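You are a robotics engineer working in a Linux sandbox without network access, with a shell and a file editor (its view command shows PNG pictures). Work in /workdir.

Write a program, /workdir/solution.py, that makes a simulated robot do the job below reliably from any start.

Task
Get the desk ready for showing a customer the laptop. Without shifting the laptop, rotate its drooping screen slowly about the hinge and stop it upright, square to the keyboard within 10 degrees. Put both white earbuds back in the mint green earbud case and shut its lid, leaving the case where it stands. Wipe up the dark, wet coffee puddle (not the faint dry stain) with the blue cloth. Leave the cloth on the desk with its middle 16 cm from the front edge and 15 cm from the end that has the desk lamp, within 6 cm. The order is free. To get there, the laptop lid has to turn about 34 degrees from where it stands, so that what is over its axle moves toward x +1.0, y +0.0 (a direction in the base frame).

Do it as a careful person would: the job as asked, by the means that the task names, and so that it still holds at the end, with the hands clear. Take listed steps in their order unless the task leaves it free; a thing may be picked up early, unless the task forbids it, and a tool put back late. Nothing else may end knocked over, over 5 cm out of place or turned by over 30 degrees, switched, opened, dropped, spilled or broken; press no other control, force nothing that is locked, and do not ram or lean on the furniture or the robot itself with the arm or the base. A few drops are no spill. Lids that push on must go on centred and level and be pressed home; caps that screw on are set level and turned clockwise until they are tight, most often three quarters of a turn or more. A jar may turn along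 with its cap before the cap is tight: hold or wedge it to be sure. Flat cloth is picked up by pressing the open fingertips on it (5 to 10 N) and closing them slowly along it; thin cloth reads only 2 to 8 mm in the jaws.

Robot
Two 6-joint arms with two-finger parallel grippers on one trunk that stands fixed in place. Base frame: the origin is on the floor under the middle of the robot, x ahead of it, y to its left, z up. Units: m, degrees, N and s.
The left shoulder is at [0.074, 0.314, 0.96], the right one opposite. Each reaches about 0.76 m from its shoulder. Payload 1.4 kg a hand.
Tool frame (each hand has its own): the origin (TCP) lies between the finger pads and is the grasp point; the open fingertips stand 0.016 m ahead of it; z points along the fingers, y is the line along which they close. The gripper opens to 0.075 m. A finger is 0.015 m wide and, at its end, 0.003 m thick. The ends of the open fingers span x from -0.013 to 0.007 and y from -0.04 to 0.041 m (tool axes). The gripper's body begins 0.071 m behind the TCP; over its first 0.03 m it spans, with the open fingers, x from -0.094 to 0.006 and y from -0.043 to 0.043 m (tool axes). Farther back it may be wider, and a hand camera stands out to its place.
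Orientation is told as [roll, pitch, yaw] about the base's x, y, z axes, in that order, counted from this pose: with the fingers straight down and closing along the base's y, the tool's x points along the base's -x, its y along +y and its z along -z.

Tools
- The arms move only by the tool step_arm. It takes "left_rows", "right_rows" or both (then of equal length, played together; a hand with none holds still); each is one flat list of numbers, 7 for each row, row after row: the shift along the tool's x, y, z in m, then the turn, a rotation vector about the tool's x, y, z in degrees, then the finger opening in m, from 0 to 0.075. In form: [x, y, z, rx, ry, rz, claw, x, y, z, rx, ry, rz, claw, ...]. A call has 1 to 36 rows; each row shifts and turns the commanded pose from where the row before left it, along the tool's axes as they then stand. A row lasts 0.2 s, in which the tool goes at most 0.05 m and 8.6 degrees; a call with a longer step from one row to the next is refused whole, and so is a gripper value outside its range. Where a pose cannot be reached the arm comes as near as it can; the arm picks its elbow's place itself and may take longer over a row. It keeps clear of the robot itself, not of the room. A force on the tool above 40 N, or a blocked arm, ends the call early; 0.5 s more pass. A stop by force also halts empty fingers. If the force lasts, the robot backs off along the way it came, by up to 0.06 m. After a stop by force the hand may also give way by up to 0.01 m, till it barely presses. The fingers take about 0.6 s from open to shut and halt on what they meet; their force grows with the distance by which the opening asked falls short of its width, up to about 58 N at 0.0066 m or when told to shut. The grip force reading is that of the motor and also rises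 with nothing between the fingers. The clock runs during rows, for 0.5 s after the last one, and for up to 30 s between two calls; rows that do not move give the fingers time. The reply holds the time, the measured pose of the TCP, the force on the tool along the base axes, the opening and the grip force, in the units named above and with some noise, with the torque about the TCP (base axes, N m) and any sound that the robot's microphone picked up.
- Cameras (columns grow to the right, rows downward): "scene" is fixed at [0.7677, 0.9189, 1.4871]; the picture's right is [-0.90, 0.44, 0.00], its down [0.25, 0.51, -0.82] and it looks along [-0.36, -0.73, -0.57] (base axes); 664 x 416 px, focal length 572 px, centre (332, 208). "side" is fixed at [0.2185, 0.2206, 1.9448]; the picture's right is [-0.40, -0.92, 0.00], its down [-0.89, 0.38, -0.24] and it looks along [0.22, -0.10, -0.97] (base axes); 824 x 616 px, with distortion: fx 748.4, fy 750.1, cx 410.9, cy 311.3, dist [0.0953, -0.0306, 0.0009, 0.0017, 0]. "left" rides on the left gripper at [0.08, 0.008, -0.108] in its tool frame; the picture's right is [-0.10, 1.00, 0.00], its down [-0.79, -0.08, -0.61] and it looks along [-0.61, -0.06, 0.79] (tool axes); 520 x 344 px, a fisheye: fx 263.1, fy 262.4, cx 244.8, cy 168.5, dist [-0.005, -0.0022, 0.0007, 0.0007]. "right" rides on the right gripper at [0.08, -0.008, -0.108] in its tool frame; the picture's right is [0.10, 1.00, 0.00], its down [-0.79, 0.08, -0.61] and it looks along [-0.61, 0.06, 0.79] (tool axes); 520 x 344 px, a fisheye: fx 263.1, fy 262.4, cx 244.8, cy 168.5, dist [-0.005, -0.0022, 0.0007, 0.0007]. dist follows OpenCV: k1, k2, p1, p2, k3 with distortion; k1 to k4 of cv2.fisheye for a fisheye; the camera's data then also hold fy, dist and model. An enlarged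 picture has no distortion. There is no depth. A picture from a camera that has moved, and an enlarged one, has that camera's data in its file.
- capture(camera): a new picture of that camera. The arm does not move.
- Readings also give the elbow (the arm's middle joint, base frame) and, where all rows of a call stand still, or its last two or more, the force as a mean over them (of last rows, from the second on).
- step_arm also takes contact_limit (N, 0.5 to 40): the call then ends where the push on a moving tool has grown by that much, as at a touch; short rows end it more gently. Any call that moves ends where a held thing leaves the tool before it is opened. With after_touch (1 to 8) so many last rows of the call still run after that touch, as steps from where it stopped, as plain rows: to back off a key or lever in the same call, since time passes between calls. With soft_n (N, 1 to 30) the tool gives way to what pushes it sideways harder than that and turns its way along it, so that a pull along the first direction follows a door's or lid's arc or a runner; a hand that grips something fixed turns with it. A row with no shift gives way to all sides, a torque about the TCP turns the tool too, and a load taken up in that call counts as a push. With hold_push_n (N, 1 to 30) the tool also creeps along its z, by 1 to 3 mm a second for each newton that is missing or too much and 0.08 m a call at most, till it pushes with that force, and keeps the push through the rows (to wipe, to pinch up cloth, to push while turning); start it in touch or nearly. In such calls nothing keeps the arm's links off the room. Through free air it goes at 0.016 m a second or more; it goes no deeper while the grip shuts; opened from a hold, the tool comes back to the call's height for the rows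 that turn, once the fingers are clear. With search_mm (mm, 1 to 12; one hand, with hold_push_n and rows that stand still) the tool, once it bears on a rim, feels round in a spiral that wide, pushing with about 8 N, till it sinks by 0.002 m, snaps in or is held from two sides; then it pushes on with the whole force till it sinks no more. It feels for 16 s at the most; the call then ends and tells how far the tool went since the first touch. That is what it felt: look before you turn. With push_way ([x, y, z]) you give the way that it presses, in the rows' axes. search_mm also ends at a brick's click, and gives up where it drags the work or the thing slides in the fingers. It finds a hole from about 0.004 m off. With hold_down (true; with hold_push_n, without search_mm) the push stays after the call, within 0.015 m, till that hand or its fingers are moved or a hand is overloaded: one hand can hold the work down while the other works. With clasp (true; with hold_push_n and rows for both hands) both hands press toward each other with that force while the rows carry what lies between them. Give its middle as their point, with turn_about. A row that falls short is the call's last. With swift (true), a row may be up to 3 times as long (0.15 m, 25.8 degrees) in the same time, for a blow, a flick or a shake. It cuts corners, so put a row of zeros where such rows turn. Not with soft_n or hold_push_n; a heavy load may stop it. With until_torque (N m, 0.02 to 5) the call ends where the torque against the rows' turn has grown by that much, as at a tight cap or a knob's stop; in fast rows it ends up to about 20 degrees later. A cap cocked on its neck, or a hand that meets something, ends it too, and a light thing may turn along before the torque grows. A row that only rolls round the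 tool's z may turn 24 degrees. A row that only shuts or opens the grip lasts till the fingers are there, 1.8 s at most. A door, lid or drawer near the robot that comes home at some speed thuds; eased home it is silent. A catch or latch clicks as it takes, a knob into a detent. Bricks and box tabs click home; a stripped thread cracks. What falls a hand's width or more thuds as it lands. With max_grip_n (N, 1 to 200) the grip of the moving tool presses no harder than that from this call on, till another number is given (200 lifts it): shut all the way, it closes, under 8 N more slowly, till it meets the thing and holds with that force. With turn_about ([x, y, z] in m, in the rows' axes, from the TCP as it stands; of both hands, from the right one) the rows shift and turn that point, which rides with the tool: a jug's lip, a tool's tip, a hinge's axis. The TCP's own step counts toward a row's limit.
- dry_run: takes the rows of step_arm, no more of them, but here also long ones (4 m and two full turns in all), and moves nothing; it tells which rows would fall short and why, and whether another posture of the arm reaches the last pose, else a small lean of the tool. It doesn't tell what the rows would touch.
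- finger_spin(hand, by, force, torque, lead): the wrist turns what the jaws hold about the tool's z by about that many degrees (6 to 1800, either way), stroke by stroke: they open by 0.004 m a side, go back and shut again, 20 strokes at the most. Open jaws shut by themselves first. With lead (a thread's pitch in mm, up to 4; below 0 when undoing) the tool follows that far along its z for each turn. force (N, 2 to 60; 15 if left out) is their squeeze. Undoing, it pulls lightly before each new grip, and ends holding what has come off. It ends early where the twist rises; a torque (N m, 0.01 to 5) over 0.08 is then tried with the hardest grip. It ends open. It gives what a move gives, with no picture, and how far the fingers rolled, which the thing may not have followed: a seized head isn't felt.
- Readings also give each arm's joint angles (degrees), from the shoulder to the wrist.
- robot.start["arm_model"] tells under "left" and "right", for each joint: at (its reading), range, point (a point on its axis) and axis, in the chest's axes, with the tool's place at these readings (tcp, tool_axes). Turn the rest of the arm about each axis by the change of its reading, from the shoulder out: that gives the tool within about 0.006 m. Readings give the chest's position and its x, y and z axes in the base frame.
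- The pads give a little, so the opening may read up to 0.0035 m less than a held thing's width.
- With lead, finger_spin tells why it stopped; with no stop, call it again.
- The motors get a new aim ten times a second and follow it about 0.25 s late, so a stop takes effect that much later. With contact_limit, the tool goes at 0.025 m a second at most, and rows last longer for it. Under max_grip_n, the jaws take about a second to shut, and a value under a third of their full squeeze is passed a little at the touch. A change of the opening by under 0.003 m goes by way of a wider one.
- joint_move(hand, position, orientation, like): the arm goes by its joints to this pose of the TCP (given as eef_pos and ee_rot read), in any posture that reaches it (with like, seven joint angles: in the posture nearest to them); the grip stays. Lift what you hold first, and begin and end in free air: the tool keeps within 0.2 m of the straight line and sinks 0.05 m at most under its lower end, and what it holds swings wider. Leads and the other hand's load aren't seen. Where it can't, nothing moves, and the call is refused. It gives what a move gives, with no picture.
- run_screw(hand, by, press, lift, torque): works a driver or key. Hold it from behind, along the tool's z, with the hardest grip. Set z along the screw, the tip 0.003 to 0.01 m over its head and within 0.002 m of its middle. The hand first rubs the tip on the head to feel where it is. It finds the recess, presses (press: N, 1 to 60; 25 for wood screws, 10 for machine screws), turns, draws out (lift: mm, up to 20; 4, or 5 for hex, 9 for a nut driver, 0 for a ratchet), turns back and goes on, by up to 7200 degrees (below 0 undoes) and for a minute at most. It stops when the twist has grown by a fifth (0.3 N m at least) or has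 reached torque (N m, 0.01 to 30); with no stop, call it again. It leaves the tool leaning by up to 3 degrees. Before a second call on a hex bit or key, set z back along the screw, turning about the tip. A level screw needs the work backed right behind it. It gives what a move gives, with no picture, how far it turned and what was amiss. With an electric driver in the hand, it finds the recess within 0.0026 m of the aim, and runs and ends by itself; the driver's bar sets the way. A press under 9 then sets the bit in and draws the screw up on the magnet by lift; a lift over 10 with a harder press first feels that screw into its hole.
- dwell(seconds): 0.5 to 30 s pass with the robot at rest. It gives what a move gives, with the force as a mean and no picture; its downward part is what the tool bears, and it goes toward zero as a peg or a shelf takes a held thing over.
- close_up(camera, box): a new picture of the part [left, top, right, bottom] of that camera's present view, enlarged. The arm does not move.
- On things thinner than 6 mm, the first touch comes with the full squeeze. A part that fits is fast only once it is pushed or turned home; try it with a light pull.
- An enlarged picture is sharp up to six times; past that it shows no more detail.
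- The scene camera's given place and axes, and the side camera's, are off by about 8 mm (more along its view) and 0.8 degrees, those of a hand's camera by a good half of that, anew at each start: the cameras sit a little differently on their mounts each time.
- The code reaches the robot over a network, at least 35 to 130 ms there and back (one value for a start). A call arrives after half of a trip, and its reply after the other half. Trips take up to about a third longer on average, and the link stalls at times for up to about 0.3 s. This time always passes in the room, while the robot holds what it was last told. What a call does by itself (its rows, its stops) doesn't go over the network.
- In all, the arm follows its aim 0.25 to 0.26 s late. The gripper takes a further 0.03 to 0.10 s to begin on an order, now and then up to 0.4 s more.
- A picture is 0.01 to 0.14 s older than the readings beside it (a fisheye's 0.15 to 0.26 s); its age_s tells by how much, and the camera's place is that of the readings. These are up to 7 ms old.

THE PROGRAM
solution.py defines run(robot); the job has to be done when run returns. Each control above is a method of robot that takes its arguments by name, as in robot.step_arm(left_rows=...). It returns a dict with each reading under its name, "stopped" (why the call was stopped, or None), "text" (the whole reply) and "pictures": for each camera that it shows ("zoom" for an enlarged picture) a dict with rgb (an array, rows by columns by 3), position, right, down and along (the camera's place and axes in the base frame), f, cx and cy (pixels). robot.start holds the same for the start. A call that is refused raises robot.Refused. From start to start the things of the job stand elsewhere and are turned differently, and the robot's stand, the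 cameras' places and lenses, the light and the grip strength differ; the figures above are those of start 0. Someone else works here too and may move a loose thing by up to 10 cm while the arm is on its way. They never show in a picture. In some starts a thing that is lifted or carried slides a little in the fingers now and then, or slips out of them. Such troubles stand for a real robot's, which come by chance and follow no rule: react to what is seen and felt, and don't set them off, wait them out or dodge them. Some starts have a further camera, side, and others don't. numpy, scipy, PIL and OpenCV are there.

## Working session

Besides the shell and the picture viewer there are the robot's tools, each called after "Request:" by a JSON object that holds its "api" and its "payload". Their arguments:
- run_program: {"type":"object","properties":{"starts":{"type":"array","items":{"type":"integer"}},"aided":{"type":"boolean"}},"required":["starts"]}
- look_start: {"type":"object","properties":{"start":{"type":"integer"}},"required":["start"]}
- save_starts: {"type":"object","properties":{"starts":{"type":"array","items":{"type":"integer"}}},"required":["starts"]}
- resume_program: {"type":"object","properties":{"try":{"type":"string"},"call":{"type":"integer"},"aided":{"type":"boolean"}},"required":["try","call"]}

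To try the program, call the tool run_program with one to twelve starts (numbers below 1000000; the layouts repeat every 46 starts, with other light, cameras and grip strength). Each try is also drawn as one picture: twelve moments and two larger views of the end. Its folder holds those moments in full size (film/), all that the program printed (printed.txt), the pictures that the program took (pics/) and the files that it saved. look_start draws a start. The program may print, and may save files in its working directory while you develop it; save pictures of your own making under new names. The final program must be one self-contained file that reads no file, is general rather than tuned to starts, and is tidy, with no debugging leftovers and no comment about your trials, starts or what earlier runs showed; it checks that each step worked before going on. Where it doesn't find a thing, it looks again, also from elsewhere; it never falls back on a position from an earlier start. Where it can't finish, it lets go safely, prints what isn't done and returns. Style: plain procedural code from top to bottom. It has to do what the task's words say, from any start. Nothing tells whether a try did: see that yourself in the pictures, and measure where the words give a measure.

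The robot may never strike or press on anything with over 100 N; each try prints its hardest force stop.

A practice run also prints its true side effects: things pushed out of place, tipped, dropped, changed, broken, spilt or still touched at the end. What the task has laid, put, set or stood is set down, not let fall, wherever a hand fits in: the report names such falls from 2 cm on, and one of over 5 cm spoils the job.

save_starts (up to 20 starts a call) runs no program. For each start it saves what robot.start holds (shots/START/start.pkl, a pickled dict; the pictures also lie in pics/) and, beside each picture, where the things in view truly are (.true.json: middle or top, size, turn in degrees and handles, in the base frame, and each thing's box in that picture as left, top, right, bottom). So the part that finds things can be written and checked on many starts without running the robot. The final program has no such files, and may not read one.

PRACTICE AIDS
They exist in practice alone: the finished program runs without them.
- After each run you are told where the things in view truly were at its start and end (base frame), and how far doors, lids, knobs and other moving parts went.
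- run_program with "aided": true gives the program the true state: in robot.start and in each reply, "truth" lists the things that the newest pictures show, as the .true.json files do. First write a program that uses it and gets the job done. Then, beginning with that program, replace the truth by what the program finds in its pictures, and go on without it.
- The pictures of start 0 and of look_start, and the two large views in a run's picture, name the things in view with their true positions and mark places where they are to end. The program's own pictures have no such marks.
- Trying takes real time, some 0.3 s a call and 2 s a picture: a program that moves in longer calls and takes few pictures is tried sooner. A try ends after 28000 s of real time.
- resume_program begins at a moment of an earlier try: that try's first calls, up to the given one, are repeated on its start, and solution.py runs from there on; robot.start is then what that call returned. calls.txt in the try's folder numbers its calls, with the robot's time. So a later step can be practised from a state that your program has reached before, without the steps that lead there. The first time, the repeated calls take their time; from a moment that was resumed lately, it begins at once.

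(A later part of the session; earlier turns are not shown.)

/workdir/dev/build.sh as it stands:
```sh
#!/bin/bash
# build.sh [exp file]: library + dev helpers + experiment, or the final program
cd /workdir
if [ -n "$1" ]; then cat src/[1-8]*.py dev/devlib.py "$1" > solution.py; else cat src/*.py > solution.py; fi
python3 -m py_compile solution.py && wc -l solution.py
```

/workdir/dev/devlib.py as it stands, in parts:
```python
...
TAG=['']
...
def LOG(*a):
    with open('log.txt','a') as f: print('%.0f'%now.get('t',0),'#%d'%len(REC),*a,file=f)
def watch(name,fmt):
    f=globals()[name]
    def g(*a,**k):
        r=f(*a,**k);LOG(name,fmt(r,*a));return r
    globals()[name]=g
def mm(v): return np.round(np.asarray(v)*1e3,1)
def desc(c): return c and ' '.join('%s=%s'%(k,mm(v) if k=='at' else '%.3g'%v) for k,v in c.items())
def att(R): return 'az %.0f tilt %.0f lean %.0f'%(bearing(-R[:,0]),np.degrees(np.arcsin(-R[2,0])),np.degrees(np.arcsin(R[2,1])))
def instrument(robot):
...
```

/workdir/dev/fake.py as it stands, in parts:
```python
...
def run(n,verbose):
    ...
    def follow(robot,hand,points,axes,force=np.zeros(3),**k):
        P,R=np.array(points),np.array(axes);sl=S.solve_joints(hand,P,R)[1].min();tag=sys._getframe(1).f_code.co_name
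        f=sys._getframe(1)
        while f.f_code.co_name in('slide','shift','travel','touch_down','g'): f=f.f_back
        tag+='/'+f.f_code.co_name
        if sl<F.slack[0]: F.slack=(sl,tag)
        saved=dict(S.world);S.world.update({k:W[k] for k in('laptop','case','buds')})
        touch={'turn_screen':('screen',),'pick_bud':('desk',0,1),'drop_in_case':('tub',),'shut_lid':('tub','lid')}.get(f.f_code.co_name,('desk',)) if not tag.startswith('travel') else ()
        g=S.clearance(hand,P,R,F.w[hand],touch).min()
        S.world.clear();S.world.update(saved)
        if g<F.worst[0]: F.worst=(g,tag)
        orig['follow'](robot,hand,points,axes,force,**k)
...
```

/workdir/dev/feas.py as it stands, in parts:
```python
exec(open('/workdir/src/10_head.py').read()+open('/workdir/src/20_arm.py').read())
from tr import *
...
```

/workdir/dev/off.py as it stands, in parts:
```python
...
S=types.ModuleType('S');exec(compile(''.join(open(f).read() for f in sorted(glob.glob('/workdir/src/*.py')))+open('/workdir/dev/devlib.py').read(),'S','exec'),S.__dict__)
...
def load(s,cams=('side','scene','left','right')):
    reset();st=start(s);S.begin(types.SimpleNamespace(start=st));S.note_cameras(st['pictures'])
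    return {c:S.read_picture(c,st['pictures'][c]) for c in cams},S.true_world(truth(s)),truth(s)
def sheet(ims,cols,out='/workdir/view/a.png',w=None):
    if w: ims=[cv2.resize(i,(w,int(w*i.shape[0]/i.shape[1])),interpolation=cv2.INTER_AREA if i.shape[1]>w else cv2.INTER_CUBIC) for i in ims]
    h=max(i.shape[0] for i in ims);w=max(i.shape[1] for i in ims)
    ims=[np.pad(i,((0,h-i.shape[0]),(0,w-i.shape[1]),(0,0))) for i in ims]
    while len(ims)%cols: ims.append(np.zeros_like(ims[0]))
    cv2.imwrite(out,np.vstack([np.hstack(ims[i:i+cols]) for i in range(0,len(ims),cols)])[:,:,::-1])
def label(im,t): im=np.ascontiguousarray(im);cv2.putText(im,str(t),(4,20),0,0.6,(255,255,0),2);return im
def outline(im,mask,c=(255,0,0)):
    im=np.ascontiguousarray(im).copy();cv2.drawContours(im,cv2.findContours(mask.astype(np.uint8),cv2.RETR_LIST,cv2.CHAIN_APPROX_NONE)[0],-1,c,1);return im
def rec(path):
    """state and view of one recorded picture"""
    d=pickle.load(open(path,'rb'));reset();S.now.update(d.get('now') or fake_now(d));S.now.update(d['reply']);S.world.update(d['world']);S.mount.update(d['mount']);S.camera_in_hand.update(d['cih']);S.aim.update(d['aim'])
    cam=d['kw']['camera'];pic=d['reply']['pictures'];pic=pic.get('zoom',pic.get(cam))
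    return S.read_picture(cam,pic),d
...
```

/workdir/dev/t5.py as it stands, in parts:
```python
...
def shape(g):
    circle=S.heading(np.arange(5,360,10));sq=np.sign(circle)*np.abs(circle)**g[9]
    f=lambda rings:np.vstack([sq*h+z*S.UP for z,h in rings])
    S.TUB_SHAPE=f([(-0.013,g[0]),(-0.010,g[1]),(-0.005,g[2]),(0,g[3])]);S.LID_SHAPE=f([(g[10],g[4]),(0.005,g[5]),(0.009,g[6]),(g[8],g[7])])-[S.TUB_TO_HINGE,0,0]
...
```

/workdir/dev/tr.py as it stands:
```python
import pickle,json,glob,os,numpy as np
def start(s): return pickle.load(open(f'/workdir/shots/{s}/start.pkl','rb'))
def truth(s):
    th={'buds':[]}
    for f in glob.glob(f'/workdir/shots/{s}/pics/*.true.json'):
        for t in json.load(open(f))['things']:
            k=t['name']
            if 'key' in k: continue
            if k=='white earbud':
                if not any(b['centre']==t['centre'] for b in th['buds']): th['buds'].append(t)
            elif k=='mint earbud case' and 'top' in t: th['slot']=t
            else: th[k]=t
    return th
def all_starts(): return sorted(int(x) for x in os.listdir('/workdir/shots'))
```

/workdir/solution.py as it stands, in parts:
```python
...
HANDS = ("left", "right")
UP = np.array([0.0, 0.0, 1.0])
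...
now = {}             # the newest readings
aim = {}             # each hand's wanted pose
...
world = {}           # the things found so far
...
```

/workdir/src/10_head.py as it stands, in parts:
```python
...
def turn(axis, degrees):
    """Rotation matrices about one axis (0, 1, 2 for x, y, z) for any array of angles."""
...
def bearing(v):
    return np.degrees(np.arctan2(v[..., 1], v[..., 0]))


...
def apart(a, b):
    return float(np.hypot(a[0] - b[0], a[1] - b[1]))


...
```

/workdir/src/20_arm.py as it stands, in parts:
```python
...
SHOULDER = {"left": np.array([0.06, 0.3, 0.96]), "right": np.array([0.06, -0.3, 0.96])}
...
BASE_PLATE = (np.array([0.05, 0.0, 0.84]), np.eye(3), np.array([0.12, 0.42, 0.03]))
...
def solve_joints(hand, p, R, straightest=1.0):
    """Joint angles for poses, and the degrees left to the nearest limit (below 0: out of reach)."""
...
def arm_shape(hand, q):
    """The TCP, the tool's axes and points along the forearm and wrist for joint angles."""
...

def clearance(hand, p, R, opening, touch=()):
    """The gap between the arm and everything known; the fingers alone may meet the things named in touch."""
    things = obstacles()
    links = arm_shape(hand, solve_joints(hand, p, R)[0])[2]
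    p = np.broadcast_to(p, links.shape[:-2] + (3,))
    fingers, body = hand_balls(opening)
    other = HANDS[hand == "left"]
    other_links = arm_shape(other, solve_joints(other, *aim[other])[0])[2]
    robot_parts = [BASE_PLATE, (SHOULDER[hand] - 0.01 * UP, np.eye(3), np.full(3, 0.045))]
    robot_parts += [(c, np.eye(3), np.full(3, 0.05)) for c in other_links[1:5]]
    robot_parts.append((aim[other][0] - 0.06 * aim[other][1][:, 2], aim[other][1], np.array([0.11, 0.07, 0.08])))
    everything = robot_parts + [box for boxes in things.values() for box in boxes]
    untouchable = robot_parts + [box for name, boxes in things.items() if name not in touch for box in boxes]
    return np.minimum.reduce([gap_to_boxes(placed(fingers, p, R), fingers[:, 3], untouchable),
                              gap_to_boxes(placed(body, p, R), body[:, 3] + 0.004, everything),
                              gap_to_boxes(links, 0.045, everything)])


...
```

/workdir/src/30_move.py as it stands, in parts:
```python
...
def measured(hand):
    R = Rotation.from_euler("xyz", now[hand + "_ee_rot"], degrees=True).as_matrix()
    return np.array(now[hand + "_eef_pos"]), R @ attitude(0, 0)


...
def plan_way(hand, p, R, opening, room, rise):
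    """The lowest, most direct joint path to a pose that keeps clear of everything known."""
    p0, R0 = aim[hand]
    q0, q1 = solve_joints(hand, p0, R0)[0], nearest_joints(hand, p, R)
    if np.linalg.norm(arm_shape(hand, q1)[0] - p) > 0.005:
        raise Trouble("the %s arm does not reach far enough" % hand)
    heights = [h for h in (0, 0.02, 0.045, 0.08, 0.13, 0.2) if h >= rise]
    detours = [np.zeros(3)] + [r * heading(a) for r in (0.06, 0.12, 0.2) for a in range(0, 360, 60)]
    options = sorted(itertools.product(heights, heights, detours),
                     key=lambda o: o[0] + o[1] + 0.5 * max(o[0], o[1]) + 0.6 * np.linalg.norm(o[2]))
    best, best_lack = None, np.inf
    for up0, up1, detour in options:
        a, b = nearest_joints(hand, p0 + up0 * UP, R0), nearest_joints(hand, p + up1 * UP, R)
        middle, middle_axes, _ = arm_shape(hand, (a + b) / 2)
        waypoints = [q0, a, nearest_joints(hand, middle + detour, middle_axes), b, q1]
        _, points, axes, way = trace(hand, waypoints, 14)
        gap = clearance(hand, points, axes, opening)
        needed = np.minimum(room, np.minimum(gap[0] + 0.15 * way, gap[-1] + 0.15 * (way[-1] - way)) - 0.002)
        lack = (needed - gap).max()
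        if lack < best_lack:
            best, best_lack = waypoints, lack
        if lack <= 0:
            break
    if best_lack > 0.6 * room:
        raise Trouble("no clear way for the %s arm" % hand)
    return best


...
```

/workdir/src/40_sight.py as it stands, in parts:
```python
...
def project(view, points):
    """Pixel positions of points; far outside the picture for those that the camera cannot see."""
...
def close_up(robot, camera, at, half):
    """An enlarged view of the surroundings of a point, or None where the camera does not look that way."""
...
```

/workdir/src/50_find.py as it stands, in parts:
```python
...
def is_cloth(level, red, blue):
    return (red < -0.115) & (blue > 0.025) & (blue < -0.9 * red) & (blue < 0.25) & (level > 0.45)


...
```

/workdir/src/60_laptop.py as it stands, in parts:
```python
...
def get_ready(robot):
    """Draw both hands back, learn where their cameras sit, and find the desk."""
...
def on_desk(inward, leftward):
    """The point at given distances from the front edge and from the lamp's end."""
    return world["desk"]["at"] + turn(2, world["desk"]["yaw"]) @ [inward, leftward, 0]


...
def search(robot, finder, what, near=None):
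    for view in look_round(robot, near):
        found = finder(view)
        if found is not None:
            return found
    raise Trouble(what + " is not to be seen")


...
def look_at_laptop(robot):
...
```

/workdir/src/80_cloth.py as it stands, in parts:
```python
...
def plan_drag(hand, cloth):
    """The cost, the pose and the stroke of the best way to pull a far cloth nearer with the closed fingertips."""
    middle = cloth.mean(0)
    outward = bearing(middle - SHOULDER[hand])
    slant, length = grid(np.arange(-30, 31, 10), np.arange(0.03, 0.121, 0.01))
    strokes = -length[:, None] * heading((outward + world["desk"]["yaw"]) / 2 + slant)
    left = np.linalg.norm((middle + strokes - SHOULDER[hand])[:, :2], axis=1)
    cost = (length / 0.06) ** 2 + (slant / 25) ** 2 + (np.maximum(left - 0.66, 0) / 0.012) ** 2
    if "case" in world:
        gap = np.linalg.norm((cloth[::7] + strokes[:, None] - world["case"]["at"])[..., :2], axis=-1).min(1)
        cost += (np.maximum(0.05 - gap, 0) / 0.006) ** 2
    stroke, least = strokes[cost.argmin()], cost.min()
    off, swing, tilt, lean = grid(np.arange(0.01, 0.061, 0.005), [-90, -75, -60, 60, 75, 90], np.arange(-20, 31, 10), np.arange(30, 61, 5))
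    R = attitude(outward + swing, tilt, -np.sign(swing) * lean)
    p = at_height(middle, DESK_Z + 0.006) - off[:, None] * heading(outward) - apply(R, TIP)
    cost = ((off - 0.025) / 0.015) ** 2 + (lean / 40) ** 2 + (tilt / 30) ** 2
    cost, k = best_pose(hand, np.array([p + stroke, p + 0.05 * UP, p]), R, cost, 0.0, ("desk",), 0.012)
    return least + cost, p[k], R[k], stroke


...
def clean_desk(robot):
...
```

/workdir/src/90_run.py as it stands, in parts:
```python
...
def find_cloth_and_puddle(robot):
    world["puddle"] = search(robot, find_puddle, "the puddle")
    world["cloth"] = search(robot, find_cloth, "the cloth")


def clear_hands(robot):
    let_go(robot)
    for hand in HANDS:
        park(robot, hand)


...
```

```bash
cd /workdir/dev; cat /tmp/f0.txt /tmp/f1.txt | grep -v "^Not\|TROUBLE" | awk '/^[0-9]/{printf "\n%s:",$1;next} $1=="drop"{printf " d%s%s(%s,%s)",$2,$4,$8,$10} $1=="DRAG"{printf " DRAG%s ln%s o%s l%s c%s",$2,$8,$10,$12,$14} $1=="pinch"{printf " P%s t%s o%s",$2,$6,$10} $1=="wipe"{printf " W%s t%s c%s",$2,$6,$10} $1=="lay"{printf " L%s o%s",$2,$10} $1=="RELAY"{printf " RELAY"}' | sort -n; echo; python3 - <<'E'
from off import *
for s in (3,18,34,8):
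    V,W,th=load(s,());c=W['case'];print(s,S.desc(c),[round(S.apart(c['at'],S.SHOULDER[h]),3) for h in S.HANDS],[round(S.bearing(c['at']-S.SHOULDER[h])) for h in S.HANDS])
E
```

```text
0: dl-60(18,0) dl-30(36,10) DRAGl ln-54 o25 l100 c6.0 Pr t42 o15 Wr t36 c0.9 Lr o0
1: dl0(18,0) dl0(30,-0) DRAGl ln-40 o30 l50 c2.0 Pr t42 o10 Wr t30 c0.1 Lr o0
2: dl60(18,0) dl60(18,-6) DRAGl ln-40 o30 l50 c2.0 Pr t42 o10 Wr t30 c0.1 Lr o0
3: dr0(18,0) dl0(42,0) DRAGl ln54 o50 l120 c9.3 Pr t42 o5 Wr t30 c0.1 Lr o0
4: dl60(18,0) dl60(18,-6) DRAGl ln-40 o30 l50 c2.0 Pr t42 o10 Wr t30 c0.1 Lr o0
5: dr60(18,-0) dr-120(18,6) DRAGr ln40 o30 l50 c1.8 Pr t42 o30 Wr t30 c0.1 Lr o35
6: dr135(12,-0) dl120(24,-5) DRAGl ln-55 o30 l100 c4.8 Pr t42 o20 Wr t36 c0.3 Lr o0
7: dr-15(18,0) dr-15(18,0) Pr t24 o0 Wr t24 c0.1 Lr o0
8: dr135(12,0) dl165(24,0) DRAGl ln-40 o30 l50 c2.0 Pr t42 o10 Wr t30 c0.1 Lr o0
9: dr15(18,-0) dr0(18,0) DRAGr ln35 o25 l30 c1.0 Pr t42 o20 Wr t30 c0.1 Lr o0
10: dl-0(18,0) dl0(30,-0) DRAGl ln50 o25 l80 c3.4 Pr t36 o0 Wr t24 c0.1 Lr o0
11: dr0(18,0) dr-15(18,0) Pr t42 o25 Wr t24 c0.0 Lr o0
12: dr-45(24,-0) dr-45(30,-0) DRAGr ln35 o25 l30 c1.0 Pr t42 o25 Wr t30 c0.1 Lr o0
13: dr60(18,-0) dr60(36,-0) DRAGr ln35 o25 l30 c1.0 Pr t42 o20 Wr t30 c0.1 Lr o0
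14: dr60(18,-0) dl-120(-6,6) DRAGl ln-40 o30 l50 c2.0 Pr t42 o10 Wr t30 c0.1 Lr o0
15: dr-135(-6,0) dr-135(6,-0) Pr t24 o0 Wr t24 c0.4 Lr o0
16: dr-60(18,0) dr120(6,-0) DRAGr ln35 o25 l30 c1.0 Pr t42 o20 Wr t30 c0.1 Lr o0
17: dr60(18,-0) dr-135(12,0) Pr t42 o15 Wr t24 c0.0 Lr o0
18: dr60(18,0) dl45(30,-16) DRAGl ln50 o25 l80 c3.3 Pl t42 o25 Wl t24 c0.0 Ll o28
19: dr0(18,-0) dl150(18,-0) DRAGl ln-40 o30 l50 c2.0 Pr t42 o10 Wr t30 c0.1 Lr o0
20: dl-60(18,-0) dl105(12,-6) DRAGl ln35 o30 l30 c1.1 Pl t42 o30 Wl t24 c0.0 Ll o20
21: dl-135(24,5) dl-150(18,6) DRAGl ln35 o30 l30 c2.9 Pl t42 o30 Wl t24 c0.0 Ll o0
22: dr0(18,0) dl0(30,-0) DRAGl ln-40 o30 l50 c2.0 Pr t42 o10 Wr t30 c0.1 Lr o0
23: dr0(18,0) dl-30(24,0) DRAGl ln-40 o30 l50 c2.0 Pr t42 o15 Wr t30 c0.1 Lr o0
24: dr-45(24,0) dr-45(30,-0) Pr t42 o10 Wr t24 c0.0 Lr o0
25: dl-60(18,0) dl-60(18,6) DRAGl ln35 o30 l30 c1.1 Pl t42 o25 Wl t24 c1.5 Ll o0
26: dr60(18,-0) dl45(36,-10) DRAGl ln-40 o30 l50 c2.0 Pr t42 o15 Wr t30 c0.1 Lr o0
27: dl15(24,-0) dl15(30,0) DRAGl ln-50 o25 l80 c3.3 Pl t42 o25 Wl t24 c0.0 Ll o20
28: dr135(-0,0) dl-15(30,0) Pl t42 o15 Wl t18 c0.4 Ll o0
29: dr-60(18,-0) dr-60(18,6) Pr t42 o20 Wr t24 c0.0 Lr o0
30: dr-60(18,-0) dr135(18,-6) DRAGr ln35 o25 l30 c1.0 Pr t42 o20 Wr t30 c0.1 Lr o0
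31: dl0(18,0) dl-15(18,0) DRAGl ln30 o25 l30 c0.9 Pl t42 o10 Wl t24 c0.1 Ll o0
32: dl0(18,0) dl-15(18,-0) DRAGl ln35 o30 l30 c1.1 Pl t42 o30 Wl t24 c0.0 Ll o0
33: dr0(18,0) dl-30(24,0) DRAGl ln-40 o30 l50 c2.0 Pr t42 o10 Wr t30 c0.1 Lr o0
34: dr0(18,-0) dl0(36,-5) DRAGl ln-55 o30 l100 c4.8 Pr t42 o15 Wr t36 c0.3 Lr o0
35: dl0(18,0) dl0(30,0) DRAGl ln50 o25 l80 c3.4 Pr t36 o0 Wr t24 c0.0 Lr o0
36: dl-60(18,0) dl-60(18,6) DRAGl ln35 o30 l30 c1.1 Pl t42 o30 Wl t24 c0.0 Ll o0
37: dl-60(18,0) dl-60(18,6) DRAGl ln35 o30 l30 c1.1 Pl t42 o30 Wl t24 c0.0 Ll o0
38: dr-60(18,-0) dr-60(30,0) DRAGr ln35 o25 l30 c1.0 Pr t42 o20 Wr t30 c0.1 Lr o0
39: dl60(18,-0) dl-135(6,0) DRAGl ln30 o25 l30 c0.9 Pr t42 o0 Wr t24 c0.0 Lr o0
40: dl-120(6,0) dl-135(12,0) DRAGl ln-40 o30 l50 c2.0 Pr t42 o10 Wr t42 c1.7 Lr o0
41: dr-135(0,-0) dl-150(18,0) DRAGl ln-40 o30 l50 c2.0 Pr t42 o10 Wr t30 c0.1 Lr o0
42: dr-135(6,-6) dr-120(6,-0) Pr t24 o0 Wr t24 c0.6 Lr o0
43: dr0(18,0) dr0(18,0) DRAGr ln45 o30 l70 c2.7 Pr t42 o30 Wr t36 c0.3 Lr o0
44: dl-60(18,-0) dl-60(18,6) DRAGl ln35 o30 l30 c1.1 Pl t42 o30 Wl t24 c0.0 Ll o0
45: dr0(18,0) dr-15(24,-0) DRAGr ln45 o30 l70 c2.7 Pr t42 o30 Wr t36 c0.3 Lr o0

3 at=[ 494.7 -153.5  763. ] yaw=-42.2 angle=110 [0.628, 0.459] [-46, 19]
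18 at=[ 528.8 -104.3  763. ] yaw=-26.8 angle=110 [0.619, 0.508] [-41, 23]
34 at=[ 535.6 -132.7  763. ] yaw=-30.7 angle=110 [0.643, 0.504] [-42, 19]
8 at=[503.1 -25.2 763. ] yaw=-165 angle=110 [0.55, 0.521] [-36, 32]
```

```bash
cd /workdir; cat > dev/ed.py <<'E'
def sub(f,a,b):
    f='/workdir/'+f;s=open(f).read();assert s.count(a)==1,(f,a,s.count(a));open(f,'w').write(s.replace(a,b))
E
python3 - <<'E'
import sys;sys.path.insert(0,'dev')
from ed import sub
sub('src/20_arm.py','''def clearance(hand, p, R, opening, touch=()):
    """The gap between the arm and everything known; the fingers alone may meet the things named in touch."""''','''def other_arm(hand):
    """Boxes round the other arm, as it stands."""
    other = HANDS[hand == "left"]
    (p, R), links = aim[other], arm_shape(other, solve_joints(other, *aim[other])[0])[2]
    return [(c, np.eye(3), np.full(3, 0.05)) for c in links[1:5]] + [(p - 0.06 * R[:, 2], R, np.array([0.11, 0.07, 0.08]))]


def clearance(hand, p, R, opening, touch=(), further=()):
    """The gap between the arm and everything known; the fingers alone may meet the things named in touch."""''')
sub('src/20_arm.py','''    other = HANDS[hand == "left"]
    other_links = arm_shape(other, solve_joints(other, *aim[other])[0])[2]
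    robot_parts = [BASE_PLATE, (SHOULDER[hand] - 0.01 * UP, np.eye(3), np.full(3, 0.045))]
    robot_parts += [(c, np.eye(3), np.full(3, 0.05)) for c in other_links[1:5]]
    robot_parts.append((aim[other][0] - 0.06 * aim[other][1][:, 2], aim[other][1], np.array([0.11, 0.07, 0.08])))
''','''    robot_parts = [BASE_PLATE, (SHOULDER[hand] - 0.01 * UP, np.eye(3), np.full(3, 0.045)), *further]
''')
sub('src/30_move.py','gap = clearance(hand, points, axes, opening)','gap = clearance(hand, points, axes, opening, further=other_arm(hand))')
sub('src/80_cloth.py','left - 0.66, 0) / 0.012','left - 0.645, 0) / 0.014')
sub('dev/fake.py','F.w[hand],touch).min()','F.w[hand],touch,S.other_arm(hand)).min()')
sub('dev/devlib.py','''    s0=send
''','''    if 'wipe' in globals():
        D=lambda p:mm((p-world['desk']['at'])@turn(2,world['desk']['yaw']))[:2]
        watch('touch_down',lambda r,ro,h,p,R,n:'%s %s want %s got %s %s F %s'%(TAG[0],h,mm(p),mm(measured(h)[0]),att(measured(h)[1]),now[h+'_contact_force']))
        watch('come_over_cloth',lambda r,ro,h,*a:'%s %s'%(h,mm(r)))
        watch('find_cloth',lambda r,v:r is not None and '%s %s area %.0f'%(v['camera'],D(r.mean(0)),len(r)*.09))
        watch('find_puddle',lambda r,v:r is not None and '%s %s area %.0f'%(v['camera'],D(r.mean(0)),len(r)*.04))
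        watch('look_for_coffee',lambda r,ro,v:r is not None and '%s %s area %.1f'%(v['camera'],len(r) and D(r.mean(0)),len(r)*.04))
        watch('pinch_cloth',lambda r,ro,h,*a:'%s w %s'%(h,now[h+'_gripper_width']))
    s0=send
''')
E
cat > dev/e_c.py <<'E'
def run(robot):
    robot=instrument(robot)
    get_ready(robot);LOG(desc(world['desk']))
    world['laptop']=look_at_laptop(robot)
    find_cloth_and_puddle(robot)
    world['case']=search(robot,rough_case,'case')
    td=touch_down
    def td2(robot,h,p,R,n):
        r=td(robot,h,p,R,n);close_up(robot,'scene',p+0.02*UP,0.12);return r
    globals()['touch_down']=td2
    cc=check_cloth_held
    def cc2(h):
        if TAG[0]=='pinch_cloth': close_up(robot,'scene',aim[h][0]-0.06*UP,0.15)
        cc(h)
    globals()['check_cloth_held']=cc2
    try: clean_desk(robot)
    except Trouble as e: print(e)
    clear_hands(robot)
E
dev/build.sh dev/e_c.py
```

```text
1660 solution.py
```

Request:
{"api": "run_program", "payload": {"starts": [0,9]}}

```text
start 0: the program crashed; ended at 14 s after 9 calls; force stops 0; side effects: none; picture: runs/019_start0/film.png
truly, at the start (base frame, m): laptop lid middle [0.555, 0.4, 0.844], turned to 55.9 degrees (shut 0.0, open 115.0); white earbud middle [0.412, -0.053, 0.755], turned -67.0 degrees; mint earbud case top [0.482, 0.02, 0.752], turned -97.0 degrees; white earbud middle [0.633, 0.035, 0.755], turned -179.0 degrees; mint earbud case lid middle [0.526, 0.015, 0.785], turned to 110.5 degrees (shut 0.0, open 125.0); folded blue wiping cloth middle [0.74, -0.035, 0.753], its own corners [[0.653, 0.029, 0.751], [0.653, 0.022, 0.753], [0.657, 0.024, 0.754], [0.661, 0.027, 0.756]], 27% lying open; desk front corner top [0.5, -0.1, 0.75], turned -90.0 degrees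; laptop control key middle [0.502, 0.512, 0.765], slid to -0.0 (shut 0.0, open 0.001); laptop fn key middle [0.502, 0.495, 0.765], slid to -0.0 (shut 0.0, open 0.001); laptop sys key middle [0.502, 0.478, 0.765], slid to -0.0 (shut 0.0, open 0.001); laptop alt key middle [0.502, 0.462, 0.765], slid to -0.0 (shut 0.0, open 0.001); laptop shift key middle [0.519, 0.504, 0.765], slid to -0.0 (shut 0.0, open 0.001); laptop z key middle [0.519, 0.478, 0.765], slid to -0.0 (shut 0.0, open 0.001); laptop x key middle [0.519, 0.462, 0.765], slid to -0.0 (shut 0.0, open 0.001); laptop caps key middle [0.537, 0.508, 0.765], slid to -0.0 (shut 0.0, open 0.001); laptop a key middle [0.537, 0.486, 0.765], slid to -0.0 (shut 0.0, open 0.001)
truly, at the end (base frame, m): laptop lid middle [0.555, 0.4, 0.844], turned to 55.9 degrees (shut 0.0, open 115.0); white earbud middle [0.412, -0.053, 0.755], turned -67.0 degrees; mint earbud case top [0.482, 0.02, 0.752], turned -97.0 degrees; white earbud middle [0.633, 0.035, 0.755], turned -179.0 degrees; mint earbud case lid middle [0.526, 0.015, 0.785], turned to 110.5 degrees (shut 0.0, open 125.0); folded blue wiping cloth middle [0.74, -0.035, 0.753], its own corners [[0.653, 0.029, 0.751], [0.653, 0.022, 0.753], [0.657, 0.024, 0.754], [0.661, 0.027, 0.756]], 27% lying open; desk front corner top [0.5, -0.1, 0.75], turned -90.0 degrees; laptop down arrow key middle [0.498, 0.308, 0.765], slid to -0.0 (shut 0.0, open 0.001); laptop right arrow key middle [0.498, 0.288, 0.765], slid to -0.0 (shut 0.0, open 0.001); laptop left arrow key middle [0.498, 0.327, 0.765], slid to -0.0 (shut 0.0, open 0.001); laptop up arrow key middle [0.506, 0.308, 0.765], slid to -0.0 (shut 0.0, open 0.001); laptop menu key middle [0.502, 0.346, 0.765],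 slid to -0.0 (shut 0.0, open 0.001); laptop second alt key middle [0.502, 0.363, 0.765], slid to -0.0 (shut 0.0, open 0.001); laptop second shift key middle [0.52, 0.301, 0.765], slid to -0.0 (shut 0.0, open 0.001); laptop slash key middle [0.52, 0.332, 0.765], slid to -0.0 (shut 0.0, open 0.001); laptop full stop key middle [0.52, 0.348, 0.765], slid to -0.0 (shut 0.0, open 0.001)
truly, parts that move: laptop lid turns from 0 (shut) to 115 (open) degrees: 55.9 at the start, 55.9 to 55.9 on the way, 55.9 at the end; mint earbud case lid turns from 0 (shut) to 125 (open) degrees: 110.5 at the start, 110.5 to 110.5 on the way, 110.5 at the end; laptop control key slides from 0 (shut) to 1 (open) mm: -0 at the start, -0 to -0 on the way, -0 at the end; laptop fn key slides from 0 (shut) to 1 (open) mm: -0 at the start, -0 to -0 on the way, -0 at the end; laptop sys key slides from 0 (shut) to 1 (open) mm: -0 at the start, -0 to -0 on the way, -0 at the end; laptop alt key slides from 0 (shut) to 1 (open) mm: -0 at the start, -0 to -0 on the way, -0 at the end; laptop shift key slides from 0 (shut) to 1 (open) mm: -0 at the start, -0 to -0 on the way, -0 at the end; laptop z key slides from 0 (shut) to 1 (open) mm: -0 at the start, -0 to -0 on the way, -0 at the end
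Traceback (most recent call last):
  File "solution.py", line 1647, in run
    find_cloth_and_puddle(robot)
    ^^^^^^^^^^^^^^^^^^^^^
NameError: name 'find_cloth_and_puddle' is not defined

start 9: the program crashed; ended at 15 s after 9 calls; force stops 0; side effects: none; picture: runs/019_start9/film.png
truly, at the start (base frame, m): laptop lid middle [0.505, 0.4, 0.844], turned to 55.9 degrees (shut 0.0, open 115.0); white earbud middle [0.401, -0.01, 0.755], turned 163.0 degrees; mint earbud case top [0.439, -0.123, 0.752], turned -172.0 degrees; white earbud middle [0.444, 0.061, 0.755], turned 37.0 degrees; mint earbud case lid middle [0.445, -0.167, 0.785], turned to 110.5 degrees (shut 0.0, open 125.0); folded blue wiping cloth middle [0.69, -0.035, 0.753], its own corners [[0.603, 0.029, 0.751], [0.603, 0.022, 0.753], [0.607, 0.024, 0.754], [0.611, 0.027, 0.756]], 27% lying open; desk front corner top [0.45, -0.1, 0.75], turned -90.0 degrees; laptop control key middle [0.452, 0.512, 0.765], slid to -0.0 (shut 0.0, open 0.001); laptop fn key middle [0.452, 0.495, 0.765], slid to -0.0 (shut 0.0, open 0.001); laptop sys key middle [0.452, 0.478, 0.765], slid to -0.0 (shut 0.0, open 0.001); laptop shift key middle [0.469, 0.504, 0.765], slid to -0.0 (shut 0.0, open 0.001); laptop alt key middle [0.452, 0.462, 0.765], slid to -0.0 (shut 0.0, open 0.001); laptop z key middle [0.469, 0.478, 0.765], slid to -0.0 (shut 0.0, open 0.001); laptop caps key middle [0.487, 0.508, 0.765], slid to -0.0 (shut 0.0, open 0.001); laptop x key middle [0.469, 0.462, 0.765], slid to -0.0 (shut 0.0, open 0.001); mint earbud case middle [0.439, -0.119, 0.757], turned -172.0 degrees
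truly, at the end (base frame, m): laptop lid middle [0.505, 0.4, 0.844], turned to 55.9 degrees (shut 0.0, open 115.0); white earbud middle [0.401, -0.01, 0.755], turned 163.0 degrees; mint earbud case top [0.439, -0.123, 0.752], turned -172.0 degrees; white earbud middle [0.444, 0.061, 0.755], turned 37.0 degrees; mint earbud case lid middle [0.445, -0.167, 0.785], turned to 110.5 degrees (shut 0.0, open 125.0); folded blue wiping cloth middle [0.69, -0.035, 0.753], its own corners [[0.603, 0.029, 0.751], [0.603, 0.022, 0.753], [0.607, 0.024, 0.754], [0.611, 0.027, 0.756]], 27% lying open; desk front corner top [0.45, -0.1, 0.75], turned -90.0 degrees; laptop down arrow key middle [0.448, 0.308, 0.765], slid to -0.0 (shut 0.0, open 0.001); laptop right arrow key middle [0.448, 0.288, 0.765], slid to -0.0 (shut 0.0, open 0.001); laptop left arrow key middle [0.448, 0.327, 0.765], slid to -0.0 (shut 0.0, open 0.001); laptop up arrow key middle [0.456, 0.308, 0.765], slid to -0.0 (shut 0.0, open 0.001); laptop menu key middle [0.452, 0.346, 0.765], slid to -0.0 (shut 0.0, open 0.001); laptop second alt key middle [0.452, 0.363, 0.765], slid to -0.0 (shut 0.0, open 0.001); laptop second shift key middle [0.47, 0.301, 0.765], slid to -0.0 (shut 0.0, open 0.001); laptop slash key middle [0.47, 0.332, 0.765], slid to -0.0 (shut 0.0, open 0.001); laptop full stop key middle [0.47, 0.348, 0.765], slid to -0.0 (shut 0.0, open 0.001)
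truly, parts that move: laptop lid turns from 0 (shut) to 115 (open) degrees: 55.9 at the start, 55.9 to 55.9 on the way, 55.9 at the end; mint earbud case lid turns from 0 (shut) to 125 (open) degrees: 110.5 at the start, 110.5 to 110.5 on the way, 110.5 at the end; laptop control key slides from 0 (shut) to 1 (open) mm: -0 at the start, -0 to -0 on the way, -0 at the end; laptop fn key slides from 0 (shut) to 1 (open) mm: -0 at the start, -0 to -0 on the way, -0 at the end; laptop sys key slides from 0 (shut) to 1 (open) mm: -0 at the start, -0 to -0 on the way, -0 at the end; laptop shift key slides from 0 (shut) to 1 (open) mm: -0 at the start, -0 to -0 on the way, -0 at the end; laptop alt key slides from 0 (shut) to 1 (open) mm: -0 at the start, -0 to -0 on the way, -0 at the end; laptop z key slides from 0 (shut) to 1 (open) mm: -0 at the start, -0 to -0 on the way, -0 at the end
Traceback (most recent call last):
  File "solution.py", line 1647, in run
    find_cloth_and_puddle(robot)
    ^^^^^^^^^^^^^^^^^^^^^
NameError: name 'find_cloth_and_puddle' is not defined
```

```bash
cd /workdir; cat > dev/names.py <<'E'
import ast,builtins,sys
t=ast.parse(open('/workdir/solution.py').read())
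stored={n.id for n in ast.walk(t) if isinstance(n,ast.Name) and not isinstance(n.ctx,ast.Load)}|{a.arg for a in ast.walk(t) if isinstance(a,ast.arg)}
stored|={n.name for n in ast.walk(t) if isinstance(n,(ast.FunctionDef,ast.ClassDef,ast.ExceptHandler))}|{(a.asname or a.name).split('.')[0] for a in ast.walk(t) if isinstance(a,ast.alias)}
used={n.id for n in ast.walk(t) if isinstance(n,ast.Name) and isinstance(n.ctx,ast.Load)}
print('undefined:',sorted(used-stored-set(dir(builtins))))
if len(sys.argv)>1: print('unused:',sorted(stored-used-{None,'_','run'},key=str))
E
cat > dev/build.sh <<'E'
#!/bin/bash
# build.sh [exp file]: library + dev helpers + experiment, or the final program
cd /workdir
if [ -n "$1" ]; then cat src/*.py dev/devlib.py "$1" > solution.py; python3 dev/names.py; else cat src/*.py > solution.py; python3 dev/names.py all; fi
python3 -m py_compile solution.py && wc -l solution.py
E
dev/build.sh dev/e_c.py
```

```text
undefined: []
1697 solution.py
```

Request:
{"api": "run_program", "payload": {"starts": [0,9]}}

```text
start 0: the program ran to its end; ended at 180 s after 86 calls; force stops 0; side effects: none; picture: runs/020_start0/film.png
truly, at the start (base frame, m): laptop lid middle [0.555, 0.4, 0.844], turned to 55.9 degrees (shut 0.0, open 115.0); white earbud middle [0.412, -0.053, 0.755], turned -67.0 degrees; mint earbud case top [0.482, 0.02, 0.752], turned -97.0 degrees; white earbud middle [0.633, 0.035, 0.755], turned -179.0 degrees; mint earbud case lid middle [0.526, 0.015, 0.785], turned to 110.5 degrees (shut 0.0, open 125.0); folded blue wiping cloth middle [0.74, -0.035, 0.753], its own corners [[0.653, 0.029, 0.751], [0.653, 0.022, 0.753], [0.657, 0.024, 0.754], [0.661, 0.027, 0.756]], 27% lying open; desk front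 corner top [0.5, -0.1, 0.75], turned -90.0 degrees; laptop control key middle [0.502, 0.512, 0.765], slid to -0.0 (shut 0.0, open 0.001); laptop fn key middle [0.502, 0.495, 0.765], slid to -0.0 (shut 0.0, open 0.001); laptop sys key middle [0.502, 0.478, 0.765], slid to -0.0 (shut 0.0, open 0.001); laptop alt key middle [0.502, 0.462, 0.765], slid to -0.0 (shut 0.0, open 0.001); laptop shift key middle [0.519, 0.504, 0.765], slid to -0.0 (shut 0.0, open 0.001); laptop z key middle [0.519, 0.478, 0.765], slid to -0.0 (shut 0.0, open 0.001); laptop x key middle [0.519, 0.462, 0.765], slid to -0.0 (shut 0.0, open 0.001); laptop caps key middle [0.537, 0.508, 0.765], slid to -0.0 (shut 0.0, open 0.001); laptop a key middle [0.537, 0.486, 0.765], slid to -0.0 (shut 0.0, open 0.001)
truly, at the end (base frame, m): laptop lid middle [0.555, 0.4, 0.844], turned to 55.9 degrees (shut 0.0, open 115.0); white earbud middle [0.412, -0.053, 0.755], turned -67.0 degrees; mint earbud case top [0.482, 0.02, 0.752], turned -97.0 degrees; white earbud middle [0.626, 0.036, 0.755], turned 166.0 degrees; mint earbud case lid middle [0.526, 0.015, 0.785], turned to 110.5 degrees (shut 0.0, open 125.0); folded blue wiping cloth middle [0.513, -0.222, 0.767], its own corners [[0.454, -0.213, 0.751], [0.463, -0.184, 0.751], [0.469, -0.181, 0.752], [0.473, -0.172, 0.755]], 13% lying open; desk front corner top [0.5, -0.1, 0.75], turned -90.0 degrees; laptop control key middle [0.502, 0.512, 0.765], slid to -0.0 (shut 0.0, open 0.001); laptop fn key middle [0.502, 0.495, 0.765], slid to -0.0 (shut 0.0, open 0.001)
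truly, parts that move: laptop lid turns from 0 (shut) to 115 (open) degrees: 55.9 at the start, 55.9 to 55.9 on the way, 55.9 at the end; mint earbud case lid turns from 0 (shut) to 125 (open) degrees: 110.5 at the start, 110.5 to 110.5 on the way, 110.5 at the end; laptop control key slides from 0 (shut) to 1 (open) mm: -0 at the start, -0 to -0 on the way, -0 at the end; laptop fn key slides from 0 (shut) to 1 (open) mm: -0 at the start, -0 to -0 on the way, -0 at the end; laptop sys key slides from 0 (shut) to 1 (open) mm: -0 at the start, -0 to -0 on the way, -0 at the end; laptop alt key slides from 0 (shut) to 1 (open) mm: -0 at the start, -0 to -0 on the way, -0 at the end; laptop shift key slides from 0 (shut) to 1 (open) mm: -0 at the start, -0 to -0 on the way, -0 at the end; laptop z key slides from 0 (shut) to 1 (open) mm: -0 at the start, -0 to -0 on the way, -0 at the end

start 9: the program ran to its end; ended at 225 s after 90 calls; force stops 0; side effects: none; picture: runs/020_start9/film.png
truly, at the start (base frame, m): laptop lid middle [0.505, 0.4, 0.844], turned to 55.9 degrees (shut 0.0, open 115.0); white earbud middle [0.401, -0.01, 0.755], turned 163.0 degrees; mint earbud case top [0.439, -0.123, 0.752], turned -172.0 degrees; white earbud middle [0.444, 0.061, 0.755], turned 37.0 degrees; mint earbud case lid middle [0.445, -0.167, 0.785], turned to 110.5 degrees (shut 0.0, open 125.0); folded blue wiping cloth middle [0.69, -0.035, 0.753], its own corners [[0.603, 0.029, 0.751], [0.603, 0.022, 0.753], [0.607, 0.024, 0.754], [0.611, 0.027, 0.756]], 27% lying open; desk front corner top [0.45, -0.1, 0.75], turned -90.0 degrees; laptop control key middle [0.452, 0.512, 0.765], slid to -0.0 (shut 0.0, open 0.001); laptop fn key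 middle [0.452, 0.495, 0.765], slid to -0.0 (shut 0.0, open 0.001); laptop sys key middle [0.452, 0.478, 0.765], slid to -0.0 (shut 0.0, open 0.001); laptop shift key middle [0.469, 0.504, 0.765], slid to -0.0 (shut 0.0, open 0.001); laptop alt key middle [0.452, 0.462, 0.765], slid to -0.0 (shut 0.0, open 0.001); laptop z key middle [0.469, 0.478, 0.765], slid to -0.0 (shut 0.0, open 0.001); laptop caps key middle [0.487, 0.508, 0.765], slid to -0.0 (shut 0.0, open 0.001); laptop x key middle [0.469, 0.462, 0.765], slid to -0.0 (shut 0.0, open 0.001); mint earbud case middle [0.439, -0.119, 0.757], turned -172.0 degrees
truly, at the end (base frame, m): laptop lid middle [0.505, 0.4, 0.844], turned to 55.9 degrees (shut 0.0, open 115.0); white earbud middle [0.401, -0.01, 0.755], turned 163.0 degrees; mint earbud case top [0.439, -0.123, 0.752], turned -172.0 degrees; white earbud middle [0.446, 0.061, 0.755], turned 34.0 degrees; mint earbud case lid middle [0.445, -0.167, 0.785], turned to 110.5 degrees (shut 0.0, open 125.0); folded blue wiping cloth middle [0.458, -0.247, 0.765], its own corners [[0.401, -0.296, 0.751], [0.398, -0.271, 0.751], [0.392, -0.25, 0.752], [0.407, -0.235, 0.751]], 14% lying open; desk front corner top [0.45, -0.1, 0.75], turned -90.0 degrees; laptop control key middle [0.452, 0.512, 0.765], slid to -0.0 (shut 0.0, open 0.001); laptop fn key middle [0.452, 0.495, 0.765], slid to -0.0 (shut 0.0, open 0.001); laptop sys key middle [0.452, 0.478, 0.765], slid to -0.0 (shut 0.0, open 0.001); laptop alt key middle [0.452, 0.462, 0.765], slid to -0.0 (shut 0.0, open 0.001); laptop shift key middle [0.469, 0.504, 0.765], slid to -0.0 (shut 0.0, open 0.001); laptop z key middle [0.469, 0.478, 0.765], slid to -0.0 (shut 0.0, open 0.001); laptop x key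 middle [0.469, 0.462, 0.765], slid to -0.0 (shut 0.0, open 0.001); laptop space key middle [0.452, 0.412, 0.765], slid to -0.0 (shut 0.0, open 0.001); laptop c key middle [0.469, 0.446, 0.765], slid to -0.0 (shut 0.0, open 0.001)
truly, parts that move: laptop lid turns from 0 (shut) to 115 (open) degrees: 55.9 at the start, 55.9 to 55.9 on the way, 55.9 at the end; mint earbud case lid turns from 0 (shut) to 125 (open) degrees: 110.5 at the start, 110.5 to 110.5 on the way, 110.5 at the end; laptop control key slides from 0 (shut) to 1 (open) mm: -0 at the start, -0 to -0 on the way, -0 at the end; laptop fn key slides from 0 (shut) to 1 (open) mm: -0 at the start, -0 to -0 on the way, -0 at the end; laptop sys key slides from 0 (shut) to 1 (open) mm: -0 at the start, -0 to -0 on the way, -0 at the end; laptop shift key slides from 0 (shut) to 1 (open) mm: -0 at the start, -0 to -0 on the way, -0 at the end; laptop alt key slides from 0 (shut) to 1 (open) mm: -0 at the start, -0 to -0 on the way, -0 at the end; laptop z key slides from 0 (shut) to 1 (open) mm: -0 at the start, -0 to -0 on the way, -0 at the end
the cloth is not to be seen
```

```bash
cd /workdir; for r in runs/020_*; do echo $r; cut -c1-190 $r/log.txt; done
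```

```text
runs/020_start0
5 #4 at=[ 357.7 -363.3  750. ] yaw=-0.0148
14 #5 look_at_laptop at=[612.8 387.4 767. ] yaw=-2.16 angle=55.6
19 #6 find_puddle side [ 98.9 524.9] area 49
19 #7 find_cloth side [374.7 337. ] area 218
31 #9 come_over_cloth right [12. -6.  0.]
35 #9 touch_down drag_cloth right want [699.  -40.6 767.3] got [701.5 -39.5 771.3] az -68 tilt 0 lean 46 F [-0.1, -0.1, 5.7]
50 #11 find_cloth side [280.3 320.8] area 220
50 #13 look_for_coffee side [ 98.6 525.2] area 60.7
60 #14 come_over_cloth right [12.  6.  0.]
66 #14 touch_down pinch_cloth right want [636.1 -42.8 770.2] got [632.9 -41.8 771.5] az 24 tilt 41 lean 1 F [-2.7, -2.7, 11.6]
78 #16 pinch_cloth right w 0.0048
89 #16 touch_down wipe right want [432.4 153.5 782.2] got [428.9 150.3 775.5] az 20 tilt 41 lean -1 F [-2.6, -2.6, 9.5]
110 #19 look_for_coffee side 0 area 0.0
119 #19 touch_down lay_cloth right want [ 497.  -217.3  784.8] got [ 496.4 -217.5  781.5] az 11 tilt 24 lean -0 F [-3.2, 0.3, 4.2]
129 #21 find_cloth side [115.5 171.2] area 99
129 #23 look_for_coffee side 0 area 0.0
136 #24 come_over_cloth right [ 6. -6.  0.]
142 #24 touch_down pinch_cloth right want [ 473.3 -199.7  772.8] got [ 465.2 -201.1  770. ] az 15 tilt 22 lean 1 F [-3.2, -2.2, 11.0]
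154 #26 pinch_cloth right w 0.0082
165 #26 touch_down lay_cloth right want [ 497.  -217.3  784.8] got [ 491.4 -218.   770.8] az 11 tilt 23 lean 0 F [-0.6, 0.9, 7.4]
180 #28 find_cloth side [127.4 151.1] area 66
180 #30 look_for_coffee side 0 area 0.0
runs/020_start9
5 #4 at=[ 320.1 -373.   750. ] yaw=-0.194
14 #5 look_at_laptop at=[555.1 402.2 767. ] yaw=0.898 angle=56.2
19 #6 find_puddle side [ 89.3 530.1] area 39
19 #7 find_cloth side [367.5 337.5] area 219
31 #9 come_over_cloth right [ 6. 12.  0.]
35 #9 touch_down drag_cloth right want [657.4 -50.4 769.1] got [656.7 -50.2 770.8] az -67 tilt 0 lean 35 F [1.4, 0.7, 6.8]
48 #11 find_cloth side [318.3 327. ] area 219
48 #13 look_for_coffee side [ 89.3 526.7] area 55.0
59 #14 come_over_cloth right [18.  6.  0.]
64 #14 touch_down pinch_cloth right want [648.  -45.2 770.2] got [648.3 -46.1 773.5] az 24 tilt 42 lean -1 F [-2.9, -1.2, 10.9]
80 #16 pinch_cloth right w 0.0048
90 #16 touch_down wipe right want [397.3 135.6 784.1] got [394.8 131.1 781.7] az 52 tilt 29 lean 0 F [-1.4, -0.1, 10.2]
111 #19 look_for_coffee side [115.3 552.7] area 1.0
122 #19 touch_down wipe right want [422.4 160.5 783.2] got [417.1 158.7 780.1] az 52 tilt 35 lean 0 F [-1.9, -2.2, 10.4]
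144 #22 look_for_coffee side 0 area 0.0
155 #22 touch_down lay_cloth right want [ 464.5 -237.1  784.8] got [ 460.5 -238.6  777.4] az 40 tilt 23 lean 1 F [-3.4, -0.7, 6.7]
166 #24 find_cloth False
166 #25 find_cloth False
173 #26 find_cloth False
175 #27 find_cloth False
188 #28 find_cloth False
190 #29 find_cloth False
203 #30 find_cloth False
205 #31 find_cloth False
215 #32 find_cloth False
219 #33 find_cloth False
219 #33 TROUBLE in  search : the cloth is not to be seen
```

```bash
cd /workdir/dev; cat > t13.py <<'E'
from off import *
ims=[]
for r,ids in (('020_start0',(9,10,14,15,16,17,19,20,21,28)),('020_start9',(9,14,15,16,17,19,22,24,25,27))):
  for i in ids:
    v,d=rec(f'/workdir/runs/{r}/rec{i:03d}.pkl');im=v['rgb']
    if v['camera'] in('side','scene') and 'box' not in d['kw']:
        u=S.project(v,S.on_desk(.16,.15)).astype(int);k=110 if v['camera']=='side' else 90
        m=S.is_cloth(*np.moveaxis(v['layers'],-1,0)[:3]);im=outline(cv2.resize(im,None,fx=2,fy=2),cv2.resize(m.astype(np.uint8),None,fx=2,fy=2))[max(2*(u[1]-k),0):2*(u[1]+k),max(2*(u[0]-int(k*1.4)),0):2*(u[0]+int(k*1.4))]
    ims.append(label(cv2.resize(im,(320,int(320*im.shape[0]/im.shape[1])),interpolation=cv2.INTER_AREA),f"{i} {v['camera']}"))
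sheet(ims,5)
E
python3 t13.py
```

```text
(no output)
```

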